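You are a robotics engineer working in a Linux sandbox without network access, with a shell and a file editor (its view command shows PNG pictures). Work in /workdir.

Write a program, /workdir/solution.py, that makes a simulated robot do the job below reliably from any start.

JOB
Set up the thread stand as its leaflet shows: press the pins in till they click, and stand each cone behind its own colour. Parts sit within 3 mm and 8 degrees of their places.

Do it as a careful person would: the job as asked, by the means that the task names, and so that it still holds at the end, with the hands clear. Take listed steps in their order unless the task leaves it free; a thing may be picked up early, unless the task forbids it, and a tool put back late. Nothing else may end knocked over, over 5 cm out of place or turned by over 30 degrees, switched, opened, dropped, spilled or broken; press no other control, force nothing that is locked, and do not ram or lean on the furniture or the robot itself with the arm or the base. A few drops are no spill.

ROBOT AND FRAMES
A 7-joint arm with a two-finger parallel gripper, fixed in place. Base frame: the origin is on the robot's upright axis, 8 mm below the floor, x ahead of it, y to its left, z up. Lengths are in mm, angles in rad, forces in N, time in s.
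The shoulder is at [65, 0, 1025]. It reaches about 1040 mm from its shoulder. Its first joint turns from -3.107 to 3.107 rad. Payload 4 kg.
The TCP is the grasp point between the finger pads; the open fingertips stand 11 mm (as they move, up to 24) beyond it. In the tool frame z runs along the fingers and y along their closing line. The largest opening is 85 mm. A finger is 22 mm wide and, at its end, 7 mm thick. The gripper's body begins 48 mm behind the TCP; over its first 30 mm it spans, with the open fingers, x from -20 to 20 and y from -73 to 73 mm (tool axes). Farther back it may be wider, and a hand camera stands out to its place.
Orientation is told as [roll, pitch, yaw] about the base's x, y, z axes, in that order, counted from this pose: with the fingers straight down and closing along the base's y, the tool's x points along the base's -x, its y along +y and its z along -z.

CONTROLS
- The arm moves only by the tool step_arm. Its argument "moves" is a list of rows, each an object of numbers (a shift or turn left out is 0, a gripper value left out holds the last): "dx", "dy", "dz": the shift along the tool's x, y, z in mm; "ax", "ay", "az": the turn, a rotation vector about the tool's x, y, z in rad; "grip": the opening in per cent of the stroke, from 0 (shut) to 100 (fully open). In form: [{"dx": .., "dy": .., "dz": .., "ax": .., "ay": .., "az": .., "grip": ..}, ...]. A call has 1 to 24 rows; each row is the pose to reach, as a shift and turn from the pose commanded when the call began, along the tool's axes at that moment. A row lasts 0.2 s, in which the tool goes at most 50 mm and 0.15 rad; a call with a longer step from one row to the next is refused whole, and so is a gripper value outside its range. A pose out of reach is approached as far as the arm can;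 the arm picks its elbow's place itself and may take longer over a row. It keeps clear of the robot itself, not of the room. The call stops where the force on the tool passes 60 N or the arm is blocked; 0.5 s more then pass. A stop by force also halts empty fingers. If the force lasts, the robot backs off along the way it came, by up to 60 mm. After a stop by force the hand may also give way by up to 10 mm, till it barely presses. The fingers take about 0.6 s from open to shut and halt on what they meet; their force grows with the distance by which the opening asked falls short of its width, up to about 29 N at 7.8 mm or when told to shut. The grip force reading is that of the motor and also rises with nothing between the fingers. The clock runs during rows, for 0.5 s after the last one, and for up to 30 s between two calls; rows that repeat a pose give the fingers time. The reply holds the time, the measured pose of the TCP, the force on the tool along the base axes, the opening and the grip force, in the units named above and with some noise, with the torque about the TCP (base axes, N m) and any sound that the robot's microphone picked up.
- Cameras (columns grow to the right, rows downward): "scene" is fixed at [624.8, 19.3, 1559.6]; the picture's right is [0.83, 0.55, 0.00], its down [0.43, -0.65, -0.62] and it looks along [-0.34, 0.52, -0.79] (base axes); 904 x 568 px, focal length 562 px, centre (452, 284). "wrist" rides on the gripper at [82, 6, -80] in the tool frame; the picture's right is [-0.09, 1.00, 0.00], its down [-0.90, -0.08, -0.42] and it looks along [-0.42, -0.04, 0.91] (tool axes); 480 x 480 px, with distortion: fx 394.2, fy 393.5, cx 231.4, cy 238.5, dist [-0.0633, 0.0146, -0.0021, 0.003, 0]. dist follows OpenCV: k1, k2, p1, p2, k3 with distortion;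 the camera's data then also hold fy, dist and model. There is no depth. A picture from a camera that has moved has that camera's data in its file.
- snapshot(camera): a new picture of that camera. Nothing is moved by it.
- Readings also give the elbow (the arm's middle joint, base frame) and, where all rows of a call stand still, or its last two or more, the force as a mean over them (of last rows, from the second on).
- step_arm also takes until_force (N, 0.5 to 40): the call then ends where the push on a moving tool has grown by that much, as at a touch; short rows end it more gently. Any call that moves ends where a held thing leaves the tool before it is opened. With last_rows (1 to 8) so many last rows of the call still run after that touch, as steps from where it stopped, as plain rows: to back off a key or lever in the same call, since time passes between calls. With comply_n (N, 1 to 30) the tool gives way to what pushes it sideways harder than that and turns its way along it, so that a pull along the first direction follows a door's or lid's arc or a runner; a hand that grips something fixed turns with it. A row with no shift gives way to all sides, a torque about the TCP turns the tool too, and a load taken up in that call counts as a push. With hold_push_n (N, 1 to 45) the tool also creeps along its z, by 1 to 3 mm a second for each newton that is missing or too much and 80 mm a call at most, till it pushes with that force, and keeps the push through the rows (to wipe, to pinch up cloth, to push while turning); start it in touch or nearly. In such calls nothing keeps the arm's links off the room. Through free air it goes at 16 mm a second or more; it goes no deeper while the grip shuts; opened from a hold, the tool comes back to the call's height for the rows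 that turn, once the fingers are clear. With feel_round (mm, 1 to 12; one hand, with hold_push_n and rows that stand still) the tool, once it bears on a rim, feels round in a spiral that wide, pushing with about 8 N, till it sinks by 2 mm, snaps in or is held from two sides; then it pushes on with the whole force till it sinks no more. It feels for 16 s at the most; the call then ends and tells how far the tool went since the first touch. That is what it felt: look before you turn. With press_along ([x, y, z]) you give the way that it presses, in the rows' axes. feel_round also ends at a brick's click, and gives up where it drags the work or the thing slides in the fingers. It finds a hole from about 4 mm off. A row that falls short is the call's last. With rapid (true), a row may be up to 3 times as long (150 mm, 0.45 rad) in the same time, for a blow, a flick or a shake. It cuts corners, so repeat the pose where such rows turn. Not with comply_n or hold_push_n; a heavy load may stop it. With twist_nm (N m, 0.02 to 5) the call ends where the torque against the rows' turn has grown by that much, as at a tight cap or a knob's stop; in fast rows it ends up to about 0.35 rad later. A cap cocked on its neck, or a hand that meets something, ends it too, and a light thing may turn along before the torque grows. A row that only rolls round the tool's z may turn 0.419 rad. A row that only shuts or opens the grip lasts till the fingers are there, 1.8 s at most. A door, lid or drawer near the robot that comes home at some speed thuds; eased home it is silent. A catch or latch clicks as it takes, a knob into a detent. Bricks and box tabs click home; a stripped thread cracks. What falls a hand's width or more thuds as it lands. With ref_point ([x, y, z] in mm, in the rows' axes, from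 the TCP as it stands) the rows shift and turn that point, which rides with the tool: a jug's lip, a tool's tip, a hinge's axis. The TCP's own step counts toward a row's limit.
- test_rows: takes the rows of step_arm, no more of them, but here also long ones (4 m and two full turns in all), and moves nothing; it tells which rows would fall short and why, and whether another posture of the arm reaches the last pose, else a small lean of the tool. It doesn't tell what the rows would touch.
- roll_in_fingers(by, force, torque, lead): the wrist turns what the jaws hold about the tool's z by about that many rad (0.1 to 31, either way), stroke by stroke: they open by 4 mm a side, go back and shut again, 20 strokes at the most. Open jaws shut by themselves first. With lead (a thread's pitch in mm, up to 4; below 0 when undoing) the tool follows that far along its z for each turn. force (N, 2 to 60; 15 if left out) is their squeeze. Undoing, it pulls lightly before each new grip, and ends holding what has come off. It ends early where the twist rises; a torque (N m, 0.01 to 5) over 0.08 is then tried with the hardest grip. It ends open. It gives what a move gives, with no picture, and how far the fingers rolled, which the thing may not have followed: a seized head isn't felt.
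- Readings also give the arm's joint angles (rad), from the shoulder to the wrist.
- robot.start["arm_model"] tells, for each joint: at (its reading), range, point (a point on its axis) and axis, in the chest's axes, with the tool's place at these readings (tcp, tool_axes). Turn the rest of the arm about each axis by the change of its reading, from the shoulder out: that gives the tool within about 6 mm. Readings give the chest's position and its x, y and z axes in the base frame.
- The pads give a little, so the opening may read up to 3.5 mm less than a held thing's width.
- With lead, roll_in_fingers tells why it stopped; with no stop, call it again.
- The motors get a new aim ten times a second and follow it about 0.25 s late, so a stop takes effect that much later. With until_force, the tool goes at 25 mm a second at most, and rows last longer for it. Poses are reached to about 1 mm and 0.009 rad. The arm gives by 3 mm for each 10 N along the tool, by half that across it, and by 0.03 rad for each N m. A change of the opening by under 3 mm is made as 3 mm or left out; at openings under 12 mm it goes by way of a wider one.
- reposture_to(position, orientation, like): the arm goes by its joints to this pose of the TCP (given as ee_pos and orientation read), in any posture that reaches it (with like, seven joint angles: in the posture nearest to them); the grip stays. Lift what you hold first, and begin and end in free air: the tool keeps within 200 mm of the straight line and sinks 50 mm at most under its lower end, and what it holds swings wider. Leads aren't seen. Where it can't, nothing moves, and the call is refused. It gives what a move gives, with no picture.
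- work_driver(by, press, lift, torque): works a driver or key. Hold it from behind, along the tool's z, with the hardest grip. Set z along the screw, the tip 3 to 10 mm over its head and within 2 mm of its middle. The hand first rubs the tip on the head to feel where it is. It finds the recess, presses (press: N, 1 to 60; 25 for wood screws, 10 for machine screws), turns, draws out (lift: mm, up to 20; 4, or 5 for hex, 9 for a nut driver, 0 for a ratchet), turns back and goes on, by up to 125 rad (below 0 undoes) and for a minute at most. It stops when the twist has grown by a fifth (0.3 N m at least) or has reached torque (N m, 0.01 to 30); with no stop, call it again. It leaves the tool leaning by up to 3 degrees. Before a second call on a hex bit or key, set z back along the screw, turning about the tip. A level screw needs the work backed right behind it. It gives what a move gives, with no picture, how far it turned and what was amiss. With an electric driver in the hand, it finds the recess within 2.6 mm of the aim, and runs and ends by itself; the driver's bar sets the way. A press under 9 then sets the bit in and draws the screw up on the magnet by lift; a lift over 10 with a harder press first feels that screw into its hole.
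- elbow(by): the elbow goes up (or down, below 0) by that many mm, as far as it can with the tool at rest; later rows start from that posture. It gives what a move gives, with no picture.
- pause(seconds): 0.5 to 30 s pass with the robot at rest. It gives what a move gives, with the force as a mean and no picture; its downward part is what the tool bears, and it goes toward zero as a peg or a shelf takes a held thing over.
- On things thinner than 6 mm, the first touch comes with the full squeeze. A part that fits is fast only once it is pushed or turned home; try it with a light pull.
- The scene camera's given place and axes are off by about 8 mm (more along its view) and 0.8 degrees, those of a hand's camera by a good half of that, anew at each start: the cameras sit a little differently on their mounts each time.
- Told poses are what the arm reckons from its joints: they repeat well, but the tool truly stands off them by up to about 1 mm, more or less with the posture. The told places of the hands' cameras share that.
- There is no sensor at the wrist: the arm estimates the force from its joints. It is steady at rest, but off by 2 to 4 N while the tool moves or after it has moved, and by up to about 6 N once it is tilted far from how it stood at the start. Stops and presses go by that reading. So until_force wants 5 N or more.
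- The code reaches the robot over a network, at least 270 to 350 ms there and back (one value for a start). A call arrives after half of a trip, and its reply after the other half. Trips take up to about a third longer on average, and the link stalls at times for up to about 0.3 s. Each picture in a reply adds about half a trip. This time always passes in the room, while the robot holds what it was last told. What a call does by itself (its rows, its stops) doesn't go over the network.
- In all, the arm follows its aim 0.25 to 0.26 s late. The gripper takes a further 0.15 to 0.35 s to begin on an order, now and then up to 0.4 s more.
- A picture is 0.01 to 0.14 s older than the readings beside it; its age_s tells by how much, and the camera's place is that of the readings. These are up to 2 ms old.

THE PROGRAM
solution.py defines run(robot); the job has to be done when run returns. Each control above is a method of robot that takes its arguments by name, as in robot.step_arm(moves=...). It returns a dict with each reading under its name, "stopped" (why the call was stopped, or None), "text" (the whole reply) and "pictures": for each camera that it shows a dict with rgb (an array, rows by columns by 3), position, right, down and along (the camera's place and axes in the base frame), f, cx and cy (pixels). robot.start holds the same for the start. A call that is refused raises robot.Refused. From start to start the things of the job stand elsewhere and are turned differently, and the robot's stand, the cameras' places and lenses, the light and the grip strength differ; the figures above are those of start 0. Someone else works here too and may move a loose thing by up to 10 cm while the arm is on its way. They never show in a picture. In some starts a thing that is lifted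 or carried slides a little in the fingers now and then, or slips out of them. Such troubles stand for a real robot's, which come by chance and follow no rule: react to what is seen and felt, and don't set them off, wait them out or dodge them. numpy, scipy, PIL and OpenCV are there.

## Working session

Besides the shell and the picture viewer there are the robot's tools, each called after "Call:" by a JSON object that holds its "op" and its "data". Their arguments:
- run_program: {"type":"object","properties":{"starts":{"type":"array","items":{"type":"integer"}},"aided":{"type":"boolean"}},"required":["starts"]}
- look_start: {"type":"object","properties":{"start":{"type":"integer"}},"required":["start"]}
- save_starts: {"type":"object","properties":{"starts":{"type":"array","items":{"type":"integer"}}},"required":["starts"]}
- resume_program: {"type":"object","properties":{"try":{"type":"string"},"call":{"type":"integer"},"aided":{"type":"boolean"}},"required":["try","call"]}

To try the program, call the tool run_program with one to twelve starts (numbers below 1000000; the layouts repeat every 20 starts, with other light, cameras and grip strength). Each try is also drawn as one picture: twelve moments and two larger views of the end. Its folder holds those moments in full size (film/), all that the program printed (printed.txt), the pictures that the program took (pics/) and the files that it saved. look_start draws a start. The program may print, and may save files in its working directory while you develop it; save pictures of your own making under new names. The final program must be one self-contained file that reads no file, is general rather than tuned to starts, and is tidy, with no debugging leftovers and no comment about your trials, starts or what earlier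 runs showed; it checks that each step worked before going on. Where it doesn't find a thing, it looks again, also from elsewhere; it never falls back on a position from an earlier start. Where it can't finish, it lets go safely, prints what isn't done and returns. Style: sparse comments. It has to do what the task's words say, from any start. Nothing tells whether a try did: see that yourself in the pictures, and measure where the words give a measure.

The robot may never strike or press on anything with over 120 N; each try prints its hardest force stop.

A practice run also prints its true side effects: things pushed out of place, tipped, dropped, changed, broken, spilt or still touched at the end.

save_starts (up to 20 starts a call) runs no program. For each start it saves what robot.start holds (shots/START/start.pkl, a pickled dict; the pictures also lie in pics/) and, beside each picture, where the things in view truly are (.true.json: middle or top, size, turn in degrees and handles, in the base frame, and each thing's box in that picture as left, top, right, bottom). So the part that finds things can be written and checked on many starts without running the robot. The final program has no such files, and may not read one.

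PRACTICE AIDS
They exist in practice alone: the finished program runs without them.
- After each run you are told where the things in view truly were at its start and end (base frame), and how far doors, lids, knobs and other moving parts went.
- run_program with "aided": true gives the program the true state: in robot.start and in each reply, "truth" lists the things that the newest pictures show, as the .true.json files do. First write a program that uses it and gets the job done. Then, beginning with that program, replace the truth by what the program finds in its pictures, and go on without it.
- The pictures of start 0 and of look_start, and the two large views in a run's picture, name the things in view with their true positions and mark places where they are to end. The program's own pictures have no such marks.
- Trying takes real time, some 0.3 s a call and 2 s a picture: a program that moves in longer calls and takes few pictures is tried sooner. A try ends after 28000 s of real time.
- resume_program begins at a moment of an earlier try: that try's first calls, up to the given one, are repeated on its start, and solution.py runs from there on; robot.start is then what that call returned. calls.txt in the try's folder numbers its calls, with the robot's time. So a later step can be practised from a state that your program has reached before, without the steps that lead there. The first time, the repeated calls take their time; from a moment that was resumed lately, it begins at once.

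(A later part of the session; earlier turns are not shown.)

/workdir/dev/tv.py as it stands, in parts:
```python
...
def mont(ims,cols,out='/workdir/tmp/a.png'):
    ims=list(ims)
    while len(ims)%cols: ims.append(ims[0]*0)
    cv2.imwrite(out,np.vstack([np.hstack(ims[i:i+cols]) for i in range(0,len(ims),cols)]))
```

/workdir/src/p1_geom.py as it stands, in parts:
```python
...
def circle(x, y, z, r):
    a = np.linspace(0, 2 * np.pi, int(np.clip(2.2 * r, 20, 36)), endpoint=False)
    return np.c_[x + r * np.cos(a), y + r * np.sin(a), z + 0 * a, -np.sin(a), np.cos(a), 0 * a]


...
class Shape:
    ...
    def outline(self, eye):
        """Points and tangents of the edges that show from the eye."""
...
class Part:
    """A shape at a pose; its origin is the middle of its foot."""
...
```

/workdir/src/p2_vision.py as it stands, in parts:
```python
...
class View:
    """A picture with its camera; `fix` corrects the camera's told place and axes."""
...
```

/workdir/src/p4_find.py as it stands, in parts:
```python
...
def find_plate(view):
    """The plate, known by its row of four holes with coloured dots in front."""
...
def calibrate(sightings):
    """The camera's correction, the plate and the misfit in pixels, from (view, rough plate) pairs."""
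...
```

Call:
{"op": "run_program", "data": {"starts": [2,4,5,6,7,11,14,15,16,17,18,19], "aided": true}}

```text
start 2: the program ran to its end; ended at 57 s after 34 calls; force stops 0; side effects: none; picture: runs/012_start2/film.png
truly, at the start (base frame, mm): cone holder middle [584.0, 214.0, 761.0], turned -6.0 degrees; pink thread cone middle [152.0, 842.0, 807.0], turned -175.0 degrees; cone holder middle [490.0, 534.0, 761.0], turned -162.0 degrees; teal thread cone middle [112.0, 688.0, 807.0], turned 150.0 degrees; cone holder middle [398.0, 196.0, 769.0], turned 33.0 degrees; orange thread cone middle [232.0, 770.0, 807.0], turned -5.0 degrees; cone holder middle [522.0, 330.0, 769.0], turned -79.0 degrees; purple thread cone middle [73.0, 780.0, 807.0], turned 43.0 degrees; square mast middle [587.0, 324.0, 844.0], turned 124.0 degrees; guide bar middle [396.0, 269.0, 767.0], turned -53.0 degrees; cone pin middle [468.0, 456.0, 793.0], turned -88.0 degrees; cone pin middle [497.0, 419.0, 793.0], turned -150.0 degrees; cone pin middle [526.0, 383.0, 793.0], turned -127.0 degrees; cone pin middle [554.0, 347.0, 793.0], turned 93.0 degrees; thread stand base middle [287.0, 546.0, 776.0], turned -52.0 degrees; thread stand project board middle [287.0, 546.0, 765.0], turned -52.0 degrees
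truly, at the end (base frame, mm): cone holder middle [584.0, 214.0, 761.0], turned -6.0 degrees; pink thread cone middle [152.0, 842.0, 807.0], turned -175.0 degrees; cone holder middle [490.0, 534.0, 761.0], turned -162.0 degrees; teal thread cone middle [112.0, 688.0, 807.0], turned 150.0 degrees; cone holder middle [398.0, 196.0, 769.0], turned 33.0 degrees; orange thread cone middle [232.0, 770.0, 807.0], turned -5.0 degrees; cone holder middle [522.0, 330.0, 769.0], turned -79.0 degrees; purple thread cone middle [73.0, 780.0, 807.0], turned 43.0 degrees; square mast middle [587.0, 324.0, 844.0], turned 124.0 degrees; guide bar middle [396.0, 269.0, 767.0], turned -53.0 degrees; cone pin middle [468.0, 456.0, 793.0], turned -88.0 degrees; cone pin middle [497.0, 419.0, 793.0], turned -150.0 degrees; cone pin middle [526.0, 383.0, 793.0], turned -127.0 degrees; cone pin middle [554.0, 347.0, 793.0], turned 93.0 degrees
[-0.01 -0.01  0.01 -3.17 -2.4  -2.02] [287.8  546.94 754.33] 0.9656210807064011 8 1.413521539
51.7 2.021430413

start 4: the program ran to its end; ended at 50 s after 28 calls; force stops 0; side effects: none; picture: runs/012_start4/film.png
truly, at the start (base frame, mm): cone holder middle [232.0, 425.0, 752.0], turned 153.0 degrees; pink thread cone middle [139.0, 826.0, 797.0], turned 174.0 degrees; cone holder middle [481.0, 428.0, 759.0], turned 76.0 degrees; teal thread cone middle [159.0, 665.0, 797.0], turned -142.0 degrees; cone holder middle [612.0, 267.0, 755.0], turned 8.0 degrees; orange thread cone middle [230.0, 739.0, 797.0], turned 177.0 degrees; cone holder middle [472.0, 203.0, 756.0], turned 154.0 degrees; purple thread cone middle [78.0, 767.0, 797.0], turned -33.0 degrees; square mast middle [621.0, 336.0, 832.0], turned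 135.0 degrees; guide bar middle [471.0, 292.0, 758.0], turned -29.0 degrees; cone pin middle [498.0, 495.0, 783.0], turned -21.0 degrees; cone pin middle [530.0, 463.0, 783.0], turned 115.0 degrees; cone pin middle [562.0, 432.0, 783.0], turned -35.0 degrees; cone pin middle [593.0, 400.0, 783.0], turned -29.0 degrees; thread stand base middle [313.0, 561.0, 767.0], turned -45.0 degrees; thread stand project board middle [313.0, 561.0, 756.0], turned -45.0 degrees
truly, at the end (base frame, mm): cone holder middle [232.0, 425.0, 752.0], turned 153.0 degrees; pink thread cone middle [139.0, 826.0, 797.0], turned 174.0 degrees; cone holder middle [481.0, 428.0, 759.0], turned 76.0 degrees; teal thread cone middle [159.0, 665.0, 797.0], turned -142.0 degrees; cone holder middle [612.0, 267.0, 755.0], turned 8.0 degrees; orange thread cone middle [230.0, 739.0, 797.0], turned 177.0 degrees; cone holder middle [472.0, 203.0, 756.0], turned 154.0 degrees; purple thread cone middle [78.0, 767.0, 797.0], turned -33.0 degrees; square mast middle [621.0, 336.0, 832.0], turned 135.0 degrees; guide bar middle [471.0, 292.0, 758.0], turned -29.0 degrees; cone pin middle [498.0, 495.0, 783.0], turned -21.0 degrees; cone pin middle [530.0, 463.0, 783.0], turned 115.0 degrees; cone pin middle [562.0, 432.0, 783.0], turned -35.0 degrees; cone pin middle [593.0, 400.0, 783.0], turned -29.0 degrees
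[-0.   -0.01 -0.01 -2.39 -0.89 -7.94] [314.42 561.58 745.08] 0.9345912616635121 5 1.0519538229999998
44.5 1.694609293

start 5: the program ran to its end; ended at 58 s after 35 calls; force stops 0; side effects: none; picture: runs/012_start5/film.png
truly, at the start (base frame, mm): cone holder middle [135.0, 491.0, 768.0], turned 7.0 degrees; pink thread cone middle [47.0, 778.0, 806.0], turned -140.0 degrees; cone holder middle [473.0, 511.0, 768.0], turned 24.0 degrees; teal thread cone middle [75.0, 599.0, 806.0], turned 54.0 degrees; cone holder middle [467.0, 283.0, 768.0], turned -12.0 degrees; orange thread cone middle [161.0, 697.0, 806.0], turned 103.0 degrees; cone holder middle [538.0, 255.0, 768.0], turned -170.0 degrees; purple thread cone middle [-6.0, 684.0, 806.0], turned 141.0 degrees; square mast middle [593.0, 317.0, 842.0], turned 127.0 degrees; guide bar middle [440.0, 207.0, 766.0], turned -64.0 degrees; cone pin middle [459.0, 466.0, 792.0], turned -66.0 degrees; cone pin middle [494.0, 437.0, 792.0], turned -113.0 degrees; cone pin middle [529.0, 407.0, 792.0], turned -146.0 degrees; cone pin middle [564.0, 378.0, 792.0], turned -79.0 degrees
truly, at the end (base frame, mm): cone holder middle [135.0, 491.0, 768.0], turned 7.0 degrees; pink thread cone middle [47.0, 778.0, 806.0], turned -140.0 degrees; cone holder middle [473.0, 511.0, 768.0], turned 24.0 degrees; teal thread cone middle [75.0, 599.0, 806.0], turned 54.0 degrees; cone holder middle [467.0, 283.0, 768.0], turned -12.0 degrees; orange thread cone middle [161.0, 697.0, 806.0], turned 103.0 degrees; cone holder middle [538.0, 255.0, 768.0], turned -170.0 degrees; purple thread cone middle [-6.0, 684.0, 806.0], turned 141.0 degrees; square mast middle [593.0, 317.0, 842.0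], turned 127.0 degrees; guide bar middle [440.0, 207.0, 766.0], turned -64.0 degrees; cone pin middle [459.0, 466.0, 792.0], turned -66.0 degrees; cone pin middle [494.0, 437.0, 792.0], turned -113.0 degrees; cone pin middle [529.0, 407.0, 792.0], turned -146.0 degrees; cone pin middle [564.0, 378.0, 792.0], turned -79.0 degrees; thread stand leaflet middle [521.0, 672.0, 879.0], turned -40.0 degrees
[-0.   -0.    0.01  0.8   1.42  0.7 ] [265.63 517.69 754.75] 0.9585721329294545 8 1.477909171
52.7 2.113313759

start 6: the program ran to its end; ended at 51 s after 28 calls; force stops 0; side effects: none; picture: runs/012_start6/film.png
truly, at the start (base frame, mm): cone holder middle [141.0, 499.0, 768.0], turned -5.0 degrees; pink thread cone middle [96.0, 814.0, 805.0], turned -85.0 degrees; cone holder middle [205.0, 339.0, 760.0], turned 149.0 degrees; teal thread cone middle [95.0, 663.0, 805.0], turned 147.0 degrees; cone holder middle [387.0, 201.0, 768.0], turned -64.0 degrees; orange thread cone middle [154.0, 742.0, 805.0], turned 66.0 degrees; cone holder middle [445.0, 261.0, 768.0], turned 94.0 degrees; purple thread cone middle [17.0, 753.0, 805.0], turned 27.0 degrees; square mast middle [562.0, 284.0, 841.0], turned 139.0 degrees; guide bar middle [458.0, 334.0, 766.0], turned -48.0 degrees; cone pin middle [421.0, 448.0, 791.0], turned -94.0 degrees; cone pin middle [451.0, 414.0, 791.0], turned 135.0 degrees; cone pin middle [480.0, 379.0, 791.0], turned -11.0 degrees; cone pin middle [509.0, 345.0, 791.0], turned 3.0 degrees; thread stand base middle [241.0, 529.0, 775.0], turned -50.0 degrees; thread stand project board middle [241.0, 529.0, 764.0], turned -50.0 degrees
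truly, at the end (base frame, mm): cone holder middle [141.0, 499.0, 768.0], turned -5.0 degrees; cone holder middle [205.0, 339.0, 760.0], turned 149.0 degrees; cone holder middle [387.0, 201.0, 768.0], turned -64.0 degrees; cone holder middle [445.0, 261.0, 768.0], turned 94.0 degrees; square mast middle [562.0, 284.0, 841.0], turned 139.0 degrees; guide bar middle [458.0, 334.0, 766.0], turned -48.0 degrees; cone pin middle [421.0, 448.0, 791.0], turned -94.0 degrees; cone pin middle [451.0, 414.0, 791.0], turned 135.0 degrees; cone pin middle [480.0, 379.0, 791.0], turned -11.0 degrees; cone pin middle [509.0, 345.0, 791.0], turned 3.0 degrees
[ 0.    0.01 -0.01 -5.89  0.89 -3.75] [241.   529.26 753.24] 0.9447440663218082 5 1.0715632099999999
44.6 1.7243729529999998

start 7: the program ran to its end; ended at 56 s after 34 calls; force stops 0; side effects: none; picture: runs/012_start7/film.png
truly, at the start (base frame, mm): cone holder middle [163.0, 483.0, 764.0], turned 46.0 degrees; pink thread cone middle [129.0, 826.0, 804.0], turned 162.0 degrees; cone holder middle [347.0, 366.0, 764.0], turned 57.0 degrees; teal thread cone middle [105.0, 651.0, 804.0], turned -24.0 degrees; cone holder middle [561.0, 332.0, 764.0], turned 33.0 degrees; orange thread cone middle [206.0, 720.0, 804.0], turned -130.0 degrees; cone holder middle [577.0, 205.0, 764.0], turned 132.0 degrees; purple thread cone middle [42.0, 749.0, 804.0], turned -20.0 degrees; square mast middle [651.0, 311.0, 842.0], turned -47.0 degrees; guide bar middle [495.0, 212.0, 763.0], turned 95.0 degrees; cone pin middle [508.0, 456.0, 789.0], turned -50.0 degrees; cone pin middle [542.0, 422.0, 789.0], turned -120.0 degrees; cone pin middle [575.0, 388.0, 789.0], turned 63.0 degrees; cone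 pin middle [609.0, 354.0, 789.0], turned 121.0 degrees; thread stand project board middle [312.0, 528.0, 760.0], turned -45.0 degrees; thread stand base middle [313.0, 529.0, 772.0], turned -45.0 degrees
truly, at the end (base frame, mm): cone holder middle [163.0, 483.0, 764.0], turned 46.0 degrees; pink thread cone middle [129.0, 826.0, 804.0], turned 162.0 degrees; cone holder middle [347.0, 366.0, 764.0], turned 57.0 degrees; teal thread cone middle [105.0, 651.0, 804.0], turned -24.0 degrees; cone holder middle [561.0, 332.0, 764.0], turned 33.0 degrees; orange thread cone middle [206.0, 720.0, 804.0], turned -130.0 degrees; cone holder middle [577.0, 205.0, 764.0], turned 132.0 degrees; purple thread cone middle [42.0, 749.0, 804.0], turned -20.0 degrees; square mast middle [651.0, 311.0, 842.0], turned -47.0 degrees; guide bar middle [495.0, 212.0, 763.0], turned 95.0 degrees; cone pin middle [508.0, 456.0, 789.0], turned -50.0 degrees; cone pin middle [542.0, 422.0, 789.0], turned -120.0 degrees; cone pin middle [575.0, 388.0, 789.0], turned 63.0 degrees; cone pin middle [609.0, 354.0, 789.0], turned 121.0 degrees
[ 0.    0.01  0.01 -3.52  2.7  -6.07] [313.29 528.71 749.55] 0.9970004630263987 8 1.419414548
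50.4 2.047238903

start 11: the program ran to its end; ended at 56 s after 31 calls; force stops 0; side effects: none; picture: runs/012_start11/film.png
truly, at the start (base frame, mm): cone holder middle [438.0, 547.0, 751.0], turned 149.0 degrees; pink thread cone middle [118.0, 724.0, 791.0], turned 167.0 degrees; cone holder middle [295.0, 286.0, 746.0], turned -75.0 degrees; teal thread cone middle [144.0, 604.0, 791.0], turned -146.0 degrees; cone holder middle [495.0, 239.0, 754.0], turned 4.0 degrees; orange thread cone middle [201.0, 655.0, 791.0], turned 149.0 degrees; cone holder middle [703.0, 286.0, 746.0], turned -136.0 degrees; purple thread cone middle [55.0, 672.0, 791.0], turned -30.0 degrees; square mast middle [620.0, 272.0, 827.0], turned 124.0 degrees; guide bar middle [549.0, 155.0, 752.0], turned -91.0 degrees; cone pin middle [496.0, 418.0, 777.0], turned 136.0 degrees; cone pin middle [530.0, 387.0, 777.0], turned -37.0 degrees; cone pin middle [563.0, 357.0, 777.0], turned 47.0 degrees; cone pin middle [596.0, 326.0, 777.0], turned -34.0 degrees; thread stand base middle [307.0, 476.0, 761.0], turned -42.0 degrees; thread stand project board middle [307.0, 476.0, 750.0], turned -42.0 degrees
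truly, at the end (base frame, mm): cone holder middle [438.0, 547.0, 751.0], turned 149.0 degrees; pink thread cone middle [118.0, 724.0, 791.0], turned 167.0 degrees; cone holder middle [295.0, 286.0, 746.0], turned -75.0 degrees; teal thread cone middle [144.0, 604.0, 791.0], turned -146.0 degrees; cone holder middle [495.0, 239.0, 754.0], turned 4.0 degrees; orange thread cone middle [201.0, 655.0, 791.0], turned 149.0 degrees; cone holder middle [703.0, 286.0, 746.0], turned -136.0 degrees; purple thread cone middle [55.0, 672.0, 791.0], turned -30.0 degrees; square mast middle [620.0, 272.0, 827.0], turned 124.0 degrees; guide bar middle [549.0, 155.0, 752.0], turned -91.0 degrees; cone pin middle [496.0, 418.0, 777.0], turned 136.0 degrees; cone pin middle [530.0, 387.0, 777.0], turned -37.0 degrees; cone pin middle [563.0, 357.0, 777.0], turned 47.0 degrees; cone pin middle [596.0, 326.0, 777.0], turned -34.0 degrees
[ 0.    0.01 -0.    3.3  -0.82 -1.65] [307.29 476.56 739.26] 0.9417453638809934 6 1.177983326
50.3 1.8196920159999999

start 14: the program ran to its end; ended at 55 s after 32 calls; force stops 0; side effects: none; picture: runs/012_start14/film.png
truly, at the start (base frame, mm): cone holder middle [457.0, 565.0, 759.0], turned 56.0 degrees; pink thread cone middle [54.0, 746.0, 804.0], turned -67.0 degrees; cone holder middle [299.0, 380.0, 766.0], turned -16.0 degrees; teal thread cone middle [100.0, 591.0, 804.0], turned 9.0 degrees; cone holder middle [577.0, 266.0, 766.0], turned 70.0 degrees; orange thread cone middle [161.0, 697.0, 804.0], turned 43.0 degrees; cone holder middle [435.0, 204.0, 763.0], turned -77.0 degrees; purple thread cone middle [5.0, 687.0, 804.0], turned 145.0 degrees; square mast middle [601.0, 328.0, 839.0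], turned 152.0 degrees; guide bar middle [493.0, 232.0, 765.0], turned -75.0 degrees; cone pin middle [465.0, 469.0, 790.0], turned -44.0 degrees; cone pin middle [500.0, 441.0, 790.0], turned -27.0 degrees; cone pin middle [535.0, 413.0, 790.0], turned -162.0 degrees; cone pin middle [570.0, 385.0, 790.0], turned 146.0 degrees; thread stand base middle [274.0, 515.0, 774.0], turned -39.0 degrees; thread stand project board middle [274.0, 514.0, 763.0], turned -39.0 degrees
truly, at the end (base frame, mm): cone holder middle [457.0, 565.0, 759.0], turned 56.0 degrees; pink thread cone middle [54.0, 746.0, 804.0], turned -67.0 degrees; cone holder middle [299.0, 380.0, 766.0], turned -16.0 degrees; teal thread cone middle [100.0, 591.0, 804.0], turned 9.0 degrees; cone holder middle [577.0, 266.0, 766.0], turned 70.0 degrees; orange thread cone middle [161.0, 697.0, 804.0], turned 43.0 degrees; cone holder middle [435.0, 204.0, 763.0], turned -77.0 degrees; purple thread cone middle [5.0, 687.0, 804.0], turned 145.0 degrees; square mast middle [601.0, 328.0, 839.0], turned 152.0 degrees; guide bar middle [493.0, 232.0, 765.0], turned -75.0 degrees; cone pin middle [465.0, 469.0, 790.0], turned -44.0 degrees; cone pin middle [500.0, 441.0, 790.0], turned -27.0 degrees; cone pin middle [535.0, 413.0, 790.0], turned -162.0 degrees; cone pin middle [570.0, 385.0, 790.0], turned 146.0 degrees
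[-0.01  0.01 -0.   -1.86 -1.7   6.79] [273.81 515.26 751.38] 0.9343243416613124 7 1.338216362
49.5 1.9611887110000001

start 15: the program ran to its end; ended at 53 s after 30 calls; force stops 0; side effects: none; picture: runs/012_start15/film.png
truly, at the start (base frame, mm): cone holder middle [324.0, 617.0, 761.0], turned 60.0 degrees; pink thread cone middle [-10.0, 778.0, 805.0], turned 151.0 degrees; cone holder middle [411.0, 534.0, 761.0], turned -36.0 degrees; teal thread cone middle [48.0, 603.0, 805.0], turned -171.0 degrees; cone holder middle [597.0, 379.0, 764.0], turned -116.0 degrees; orange thread cone middle [106.0, 668.0, 805.0], turned -52.0 degrees; cone holder middle [479.0, 302.0, 768.0], turned 177.0 degrees; purple thread cone middle [-45.0, 672.0, 805.0], turned 69.0 degrees; square mast middle [543.0, 344.0, 840.0], turned 153.0 degrees; guide bar middle [518.0, 182.0, 759.0], turned -122.0 degrees; cone pin middle [418.0, 447.0, 791.0], turned 78.0 degrees; cone pin middle [453.0, 419.0, 791.0], turned -87.0 degrees; cone pin middle [487.0, 391.0, 791.0], turned 96.0 degrees; cone pin middle [522.0, 363.0, 791.0], turned 44.0 degrees; thread stand base middle [229.0, 494.0, 776.0], turned -39.0 degrees; thread stand project board middle [229.0, 494.0, 764.0], turned -39.0 degrees
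truly, at the end (base frame, mm): cone holder middle [324.0, 617.0, 761.0], turned 60.0 degrees; pink thread cone middle [-10.0, 778.0, 805.0], turned 151.0 degrees; cone holder middle [411.0, 534.0, 761.0], turned -36.0 degrees; teal thread cone middle [48.0, 603.0, 805.0], turned -171.0 degrees; cone holder middle [597.0, 379.0, 764.0], turned -116.0 degrees; orange thread cone middle [106.0, 668.0, 805.0], turned -52.0 degrees; cone holder middle [479.0, 302.0, 768.0], turned 177.0 degrees; purple thread cone middle [-45.0, 672.0, 805.0], turned 69.0 degrees; square mast middle [543.0, 344.0, 840.0], turned 153.0 degrees; guide bar middle [518.0, 182.0, 759.0], turned -122.0 degrees; cone pin middle [418.0, 447.0, 791.0], turned 78.0 degrees; cone pin middle [453.0, 419.0, 791.0], turned -87.0 degrees; cone pin middle [487.0, 391.0, 791.0], turned 96.0 degrees; cone pin middle [522.0, 363.0, 791.0], turned 44.0 degrees
[-0.    0.01 -0.01 -4.15  1.55  3.77] [229.94 495.18 754.22] 0.9301719254303817 6 1.149286416
46.5 1.7647534919999999

start 16: the program ran to its end; ended at 50 s after 28 calls; force stops 0; side effects: none; picture: runs/012_start16/film.png
truly, at the start (base frame, mm): cone holder middle [289.0, 423.0, 757.0], turned -61.0 degrees; pink thread cone middle [128.0, 855.0, 795.0], turned -153.0 degrees; cone holder middle [424.0, 624.0, 757.0], turned 7.0 degrees; teal thread cone middle [128.0, 692.0, 795.0], turned -137.0 degrees; cone holder middle [604.0, 271.0, 749.0], turned -100.0 degrees; orange thread cone middle [199.0, 762.0, 795.0], turned -115.0 degrees; cone holder middle [599.0, 353.0, 757.0], turned -114.0 degrees; purple thread cone middle [67.0, 760.0, 795.0], turned -131.0 degrees; square mast middle [642.0, 380.0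, 830.0], turned 136.0 degrees; guide bar middle [468.0, 263.0, 756.0], turned -116.0 degrees; cone pin middle [503.0, 514.0, 781.0], turned -2.0 degrees; cone pin middle [535.0, 482.0, 781.0], turned -171.0 degrees; cone pin middle [568.0, 451.0, 781.0], turned -103.0 degrees; cone pin middle [600.0, 420.0, 781.0], turned -59.0 degrees; thread stand base middle [315.0, 577.0, 765.0], turned -44.0 degrees; thread stand project board middle [315.0, 576.0, 753.0], turned -44.0 degrees
truly, at the end (base frame, mm): cone holder middle [289.0, 423.0, 757.0], turned -61.0 degrees; pink thread cone middle [128.0, 855.0, 795.0], turned -153.0 degrees; cone holder middle [424.0, 624.0, 757.0], turned 7.0 degrees; teal thread cone middle [128.0, 692.0, 795.0], turned -137.0 degrees; cone holder middle [604.0, 271.0, 749.0], turned -100.0 degrees; orange thread cone middle [199.0, 762.0, 795.0], turned -115.0 degrees; cone holder middle [599.0, 353.0, 757.0], turned -114.0 degrees; purple thread cone middle [67.0, 760.0, 795.0], turned -131.0 degrees; square mast middle [642.0, 380.0, 830.0], turned 136.0 degrees; guide bar middle [468.0, 263.0, 756.0], turned -116.0 degrees; cone pin middle [503.0, 514.0, 781.0], turned -2.0 degrees; cone pin middle [535.0, 482.0, 781.0], turned -171.0 degrees; cone pin middle [568.0, 451.0, 781.0], turned -103.0 degrees; cone pin middle [600.0, 420.0, 781.0], turned -59.0 degrees
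[-0.   -0.01 -0.   -2.09 -0.39  5.4 ] [316.99 577.14 742.72] 0.9384074863481204 5 1.045845186
44.2 1.7152961530000002

start 17: the program ran to its end; ended at 57 s after 34 calls; force stops 0; side effects: none; picture: runs/012_start17/film.png
truly, at the start (base frame, mm): cone holder middle [367.0, 634.0, 763.0], turned -111.0 degrees; pink thread cone middle [141.0, 751.0, 807.0], turned 110.0 degrees; cone holder middle [407.0, 329.0, 770.0], turned 178.0 degrees; teal thread cone middle [127.0, 612.0, 807.0], turned 106.0 degrees; cone holder middle [531.0, 298.0, 770.0], turned 85.0 degrees; orange thread cone middle [205.0, 666.0, 807.0], turned -73.0 degrees; cone holder middle [596.0, 176.0, 763.0], turned 88.0 degrees; purple thread cone middle [41.0, 676.0, 807.0], turned 103.0 degrees; square mast middle [596.0, 297.0, 842.0], turned 125.0 degrees; guide bar middle [402.0, 233.0, 768.0], turned -42.0 degrees; cone pin middle [479.0, 410.0, 793.0], turned -63.0 degrees; cone pin middle [509.0, 377.0, 793.0], turned 77.0 degrees; cone pin middle [539.0, 345.0, 793.0], turned -10.0 degrees; cone pin middle [569.0, 312.0, 793.0], turned 117.0 degrees
truly, at the end (base frame, mm): cone holder middle [367.0, 634.0, 763.0], turned -111.0 degrees; pink thread cone middle [141.0, 751.0, 807.0], turned 110.0 degrees; cone holder middle [407.0, 329.0, 770.0], turned 178.0 degrees; teal thread cone middle [127.0, 612.0, 807.0], turned 106.0 degrees; cone holder middle [531.0, 298.0, 770.0], turned 85.0 degrees; orange thread cone middle [205.0, 666.0, 807.0], turned -73.0 degrees; cone holder middle [596.0, 176.0, 763.0], turned 88.0 degrees; purple thread cone middle [41.0, 676.0, 807.0], turned 103.0 degrees; square mast middle [596.0, 297.0,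 842.0], turned 125.0 degrees; guide bar middle [402.0, 233.0, 768.0], turned -42.0 degrees; cone pin middle [479.0, 410.0, 793.0], turned -63.0 degrees; cone pin middle [509.0, 377.0, 793.0], turned 77.0 degrees; cone pin middle [539.0, 345.0, 793.0], turned -10.0 degrees; cone pin middle [569.0, 312.0, 793.0], turned 117.0 degrees
[-0.   -0.    0.   -3.81 -3.24 -6.78] [297.45 483.03 756.11] 0.9296959232049777 8 1.4571622
51.2 2.074531457

start 18: the program ran to its end; ended at 59 s after 35 calls; force stops 0; side effects: none; picture: runs/012_start18/film.png
truly, at the start (base frame, mm): cone holder middle [420.0, 513.0, 765.0], turned -111.0 degrees; pink thread cone middle [101.0, 814.0, 804.0], turned -87.0 degrees; cone holder middle [498.0, 468.0, 760.0], turned -106.0 degrees; teal thread cone middle [115.0, 628.0, 804.0], turned -168.0 degrees; cone holder middle [476.0, 250.0, 765.0], turned 164.0 degrees; orange thread cone middle [172.0, 725.0, 804.0], turned 38.0 degrees; cone holder middle [368.0, 190.0, 765.0], turned -10.0 degrees; purple thread cone middle [-3.0, 760.0, 804.0], turned 79.0 degrees; square mast middle [573.0, 268.0, 842.0], turned 129.0 degrees; guide bar middle [416.0, 179.0, 763.0], turned 120.0 degrees; cone pin middle [447.0, 426.0, 789.0], turned -67.0 degrees; cone pin middle [476.0, 389.0, 789.0], turned -8.0 degrees; cone pin middle [506.0, 352.0, 789.0], turned 147.0 degrees; cone pin middle [536.0, 315.0, 789.0], turned 173.0 degrees
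truly, at the end (base frame, mm): cone holder middle [420.0, 513.0, 765.0], turned -111.0 degrees; pink thread cone middle [101.0, 814.0, 804.0], turned -87.0 degrees; cone holder middle [498.0, 468.0, 760.0], turned -106.0 degrees; teal thread cone middle [115.0, 628.0, 804.0], turned -168.0 degrees; cone holder middle [476.0, 250.0, 765.0], turned 164.0 degrees; orange thread cone middle [172.0, 725.0, 804.0], turned 38.0 degrees; cone holder middle [368.0, 190.0, 765.0], turned -10.0 degrees; purple thread cone middle [-3.0, 760.0, 804.0], turned 79.0 degrees; square mast middle [573.0, 268.0, 842.0], turned 129.0 degrees; guide bar middle [416.0, 179.0, 763.0], turned 120.0 degrees; cone pin middle [447.0, 426.0, 789.0], turned -67.0 degrees; cone pin middle [476.0, 389.0, 789.0], turned -8.0 degrees; cone pin middle [506.0, 352.0, 789.0], turned 147.0 degrees; cone pin middle [536.0, 315.0, 789.0], turned 173.0 degrees
[ 0.    0.01 -0.    0.77 -7.06 -0.61] [260.33 518.06 749.55] 0.9864042174354677 8 1.43149333
53.5 2.064640353

start 19: the program ran to its end; ended at 50 s after 28 calls; force stops 0; side effects: none; picture: runs/012_start19/film.png
truly, at the start (base frame, mm): cone holder middle [474.0, 484.0, 767.0], turned 154.0 degrees; pink thread cone middle [47.0, 833.0, 806.0], turned 102.0 degrees; cone holder middle [288.0, 653.0, 767.0], turned -53.0 degrees; teal thread cone middle [40.0, 712.0, 806.0], turned 88.0 degrees; cone holder middle [434.0, 213.0, 767.0], turned -98.0 degrees; orange thread cone middle [98.0, 773.0, 806.0], turned 6.0 degrees; cone holder middle [532.0, 432.0, 767.0], turned 151.0 degrees; purple thread cone middle [-48.0, 794.0, 806.0], turned -59.0 degrees; square mast middle [538.0, 361.0, 843.0], turned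 136.0 degrees; guide bar middle [340.0, 347.0, 766.0], turned -120.0 degrees; cone pin middle [396.0, 499.0, 792.0], turned 86.0 degrees; cone pin middle [429.0, 467.0, 792.0], turned -33.0 degrees; cone pin middle [462.0, 435.0, 792.0], turned 45.0 degrees; cone pin middle [495.0, 402.0, 792.0], turned -117.0 degrees; thread stand base middle [204.0, 565.0, 775.0], turned -44.0 degrees; thread stand project board middle [204.0, 565.0, 764.0], turned -44.0 degrees
truly, at the end (base frame, mm): cone holder middle [474.0, 484.0, 767.0], turned 154.0 degrees; pink thread cone middle [47.0, 833.0, 806.0], turned 102.0 degrees; cone holder middle [288.0, 653.0, 767.0], turned -53.0 degrees; teal thread cone middle [40.0, 712.0, 806.0], turned 88.0 degrees; cone holder middle [434.0, 213.0, 767.0], turned -98.0 degrees; orange thread cone middle [98.0, 773.0, 806.0], turned 6.0 degrees; cone holder middle [532.0, 432.0, 767.0], turned 151.0 degrees; purple thread cone middle [-48.0, 794.0, 806.0], turned -59.0 degrees; square mast middle [538.0, 361.0, 843.0], turned 136.0 degrees; guide bar middle [340.0, 347.0, 766.0], turned -120.0 degrees; cone pin middle [396.0, 499.0, 792.0], turned 86.0 degrees; cone pin middle [429.0, 467.0, 792.0], turned -33.0 degrees; cone pin middle [462.0, 435.0, 792.0], turned 45.0 degrees; cone pin middle [495.0, 402.0, 792.0], turned -117.0 degrees
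[-0.    0.01  0.   -3.82 -0.47 -4.52] [204.13 565.18 752.71] 0.9630563005480394 5 1.048427195
44.2 1.6728218379999997
```

```bash
cd /workdir && tail -4 runs/012_start2/log.txt | cut -c1-700; cat >> dev/tv.py <<'EOF'
def load(run,pat,fix=None):
    out=[]
    for f in sorted(glob.glob(f'/workdir/runs/{run}/{pat}.pkl')):
        r,l,st=pickle.load(open(f,'rb'))
        V=View(r['pictures']['wrist'],st['fix'] if fix is None else fix,st['mount'],l['opening']); V.truth=r.get('truth'); V.name=os.path.basename(f)[:-4]; V.st=st; V.reading=l
        V.parts=[Part(*p) for p in st['parts']]; V.held=st['held'] and Part(*st['held']); out.append(V)
    return out
def full(V,parts=(),size=480,label=''):
    im=np.ascontiguousarray(V.rgb[...,::-1].astype('u1'))
    for p in parts:
        for u in V.outline(p)[1]: cv2.circle(im,(int(u[0]*8),int(u[1]*8)),6,(0,0,255),-1,cv2.LINE_AA,3)
    im=cv2.resize(im,(size,size),interpolation=cv2.INTER_AREA); cv2.putText(im,label+V.name,(3,12),0,0.4,(0,255,255),1); return im
EOF
cat > dev/t4.py <<'EOF'
from tv import *
ims=[]
for s in (2, 4, 5, 6, 7, 11, 14, 15, 16, 17, 18, 19):
    Vs=load(f'012_start{s}','v*plate'); S=[(V,find_plate(V)) for V in Vs]; print(s,''.join('x' if p else '.' for _,p in S),calibrate([x for x in S if x[1]])[2])
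    ims+=[full(V,size=300,label=str(s)) for V,p in S if not p]
if ims: mont(ims[:18],6)
EOF
cd dev; python t4.py
```

```text
{'stopped': None, 'text': 'would fall short: row 2 (row 2: joint 4 at its end (1 is at the shoulder); short by 524.0 mm and 0.0 rad; another posture of the arm reaches the last pose)', 'would fall short': 'row 2 (row 2: joint 4 at its end (1 is at the shoulder); short by 524.0 mm and 0.0 rad; another posture of the arm reaches the last pose)', 'truth': [{'name': 'cone holder', 'centre': [584.0, 214.0, 761.0], 'size': [30.0, 30.0, 29.0], 'yaw': -6.0, 'tilt': 0, 'foot_top_z': [747.0, 776.0]}, {'name': 'pink thread cone', 'centre': [152.0, 842.0, 807.0], 'size': [54.0, 54.0, 106.0], 'yaw': -175.0, 'tilt': 0, 'foot_top_z': [754.0, 860.0]}, {'name': 'cone holder', 'centre': [490.0, 534.0, 761.0],
{'stopped': None, 'text': 'every row is in reach', 'every row is in reach': '', 'truth': [{'name': 'cone holder', 'centre': [584.0, 214.0, 761.0], 'size': [30.0, 30.0, 29.0], 'yaw': -6.0, 'tilt': 0, 'foot_top_z': [747.0, 776.0]}, {'name': 'pink thread cone', 'centre': [152.0, 842.0, 807.0], 'size': [54.0, 54.0, 106.0], 'yaw': -175.0, 'tilt': 0, 'foot_top_z': [754.0, 860.0]}, {'name': 'cone holder', 'centre': [490.0, 534.0, 761.0], 'size': [30.0, 30.0, 29.0], 'yaw': -162.0, 'tilt': 0, 'foot_top_z': [747.0, 776.0]}, {'name': 'teal thread cone', 'centre': [112.0, 688.0, 807.0], 'size': [54.0, 54.0, 106.0], 'yaw': 150.0, 'tilt': 0, 'foot_top_z': [754.0, 860.0]}, {'name': 'cone holder', 'centre':
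{'stopped': None, 'text': 'time_s: 55.4\nee_pos: [527.3, 259.5, 1054.6]\norientation: [-0.002, 0.3, -2.478]\ncontact_force: [0.1, -1.1, 0.4]\ntorque: [0.06, -0.32, 0.02]\nopening: 85.1\ngrasp_force: 0.1\njoint angles: [-0.145, 0.508, -0.998, 1.443, 0.489, 1.126, -0.213]\nelbow: [256.9, -36.9, 1395.0]\nchest position: [0.0, 0.1, 1024.8]\nchest axes: [[1.0, 0.0, 0.0], [0.0, 1.0, 0.0], [0.0, 0.0, 1.0]]', 'time_s': 55.4, 'ee_pos': [527.3, 259.5, 1054.6], 'orientation': [-0.002, 0.3, -2.478], 'contact_force': [0.1, -1.1, 0.4], 'torque': [0.06, -0.32, 0.02], 'opening': 85.1, 'grasp_force': 0.1, 'joint angles': [-0.145, 0.508, -0.998, 1.443, 0.489, 1.126, -0.213], 'elbow': [256.9, -36.9, 1395.0], '
{'stopped': None, 'text': 'time_s: 57.3\nee_pos: [527.2, 259.5, 1054.8]\norientation: [-0.002, 0.3, -2.478]\ncontact_force: [1.3, -0.3, -0.7]\ntorque: [-0.08, -0.05, -0.05]\nopening: 85.1\ngrasp_force: 0.0\njoint angles: [0.087, 0.393, -0.569, 1.45, 0.211, 1.059, -0.002]\nelbow: [218.1, 6.9, 1415.1]\nchest position: [0.0, 0.1, 1024.8]\nchest axes: [[1.0, 0.0, 0.0], [0.0, 1.0, 0.0], [0.0, 0.0, 1.0]]', 'time_s': 57.3, 'ee_pos': [527.2, 259.5, 1054.8], 'orientation': [-0.002, 0.3, -2.478], 'contact_force': [1.3, -0.3, -0.7], 'torque': [-0.08, -0.05, -0.05], 'opening': 85.1, 'grasp_force': 0.0, 'joint angles': [0.087, 0.393, -0.569, 1.45, 0.211, 1.059, -0.002], 'elbow': [218.1, 6.9, 1415.1], 'ch
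2 ...xxxxxx 0.09203177662908502
4 xxxxxx 0.08031423943272387
5 ...xxxxxx 0.11793153598503636
6 xxxxxx 0.12620007009279988
7 ...xxxxxx 0.07232916285679974
11 xxxxx.x 0.05941514535373926
14 ..xxxxxx 0.05536079998714172
15 .xxxxxx 0.08082895989536842
16 xxxxxx 0.06205339338561089
17 ...xxxxxx 0.10847756152469401
18 ...xxxxxx 0.039741161923856794
19 xxxxxx 0.06347992779707567
```

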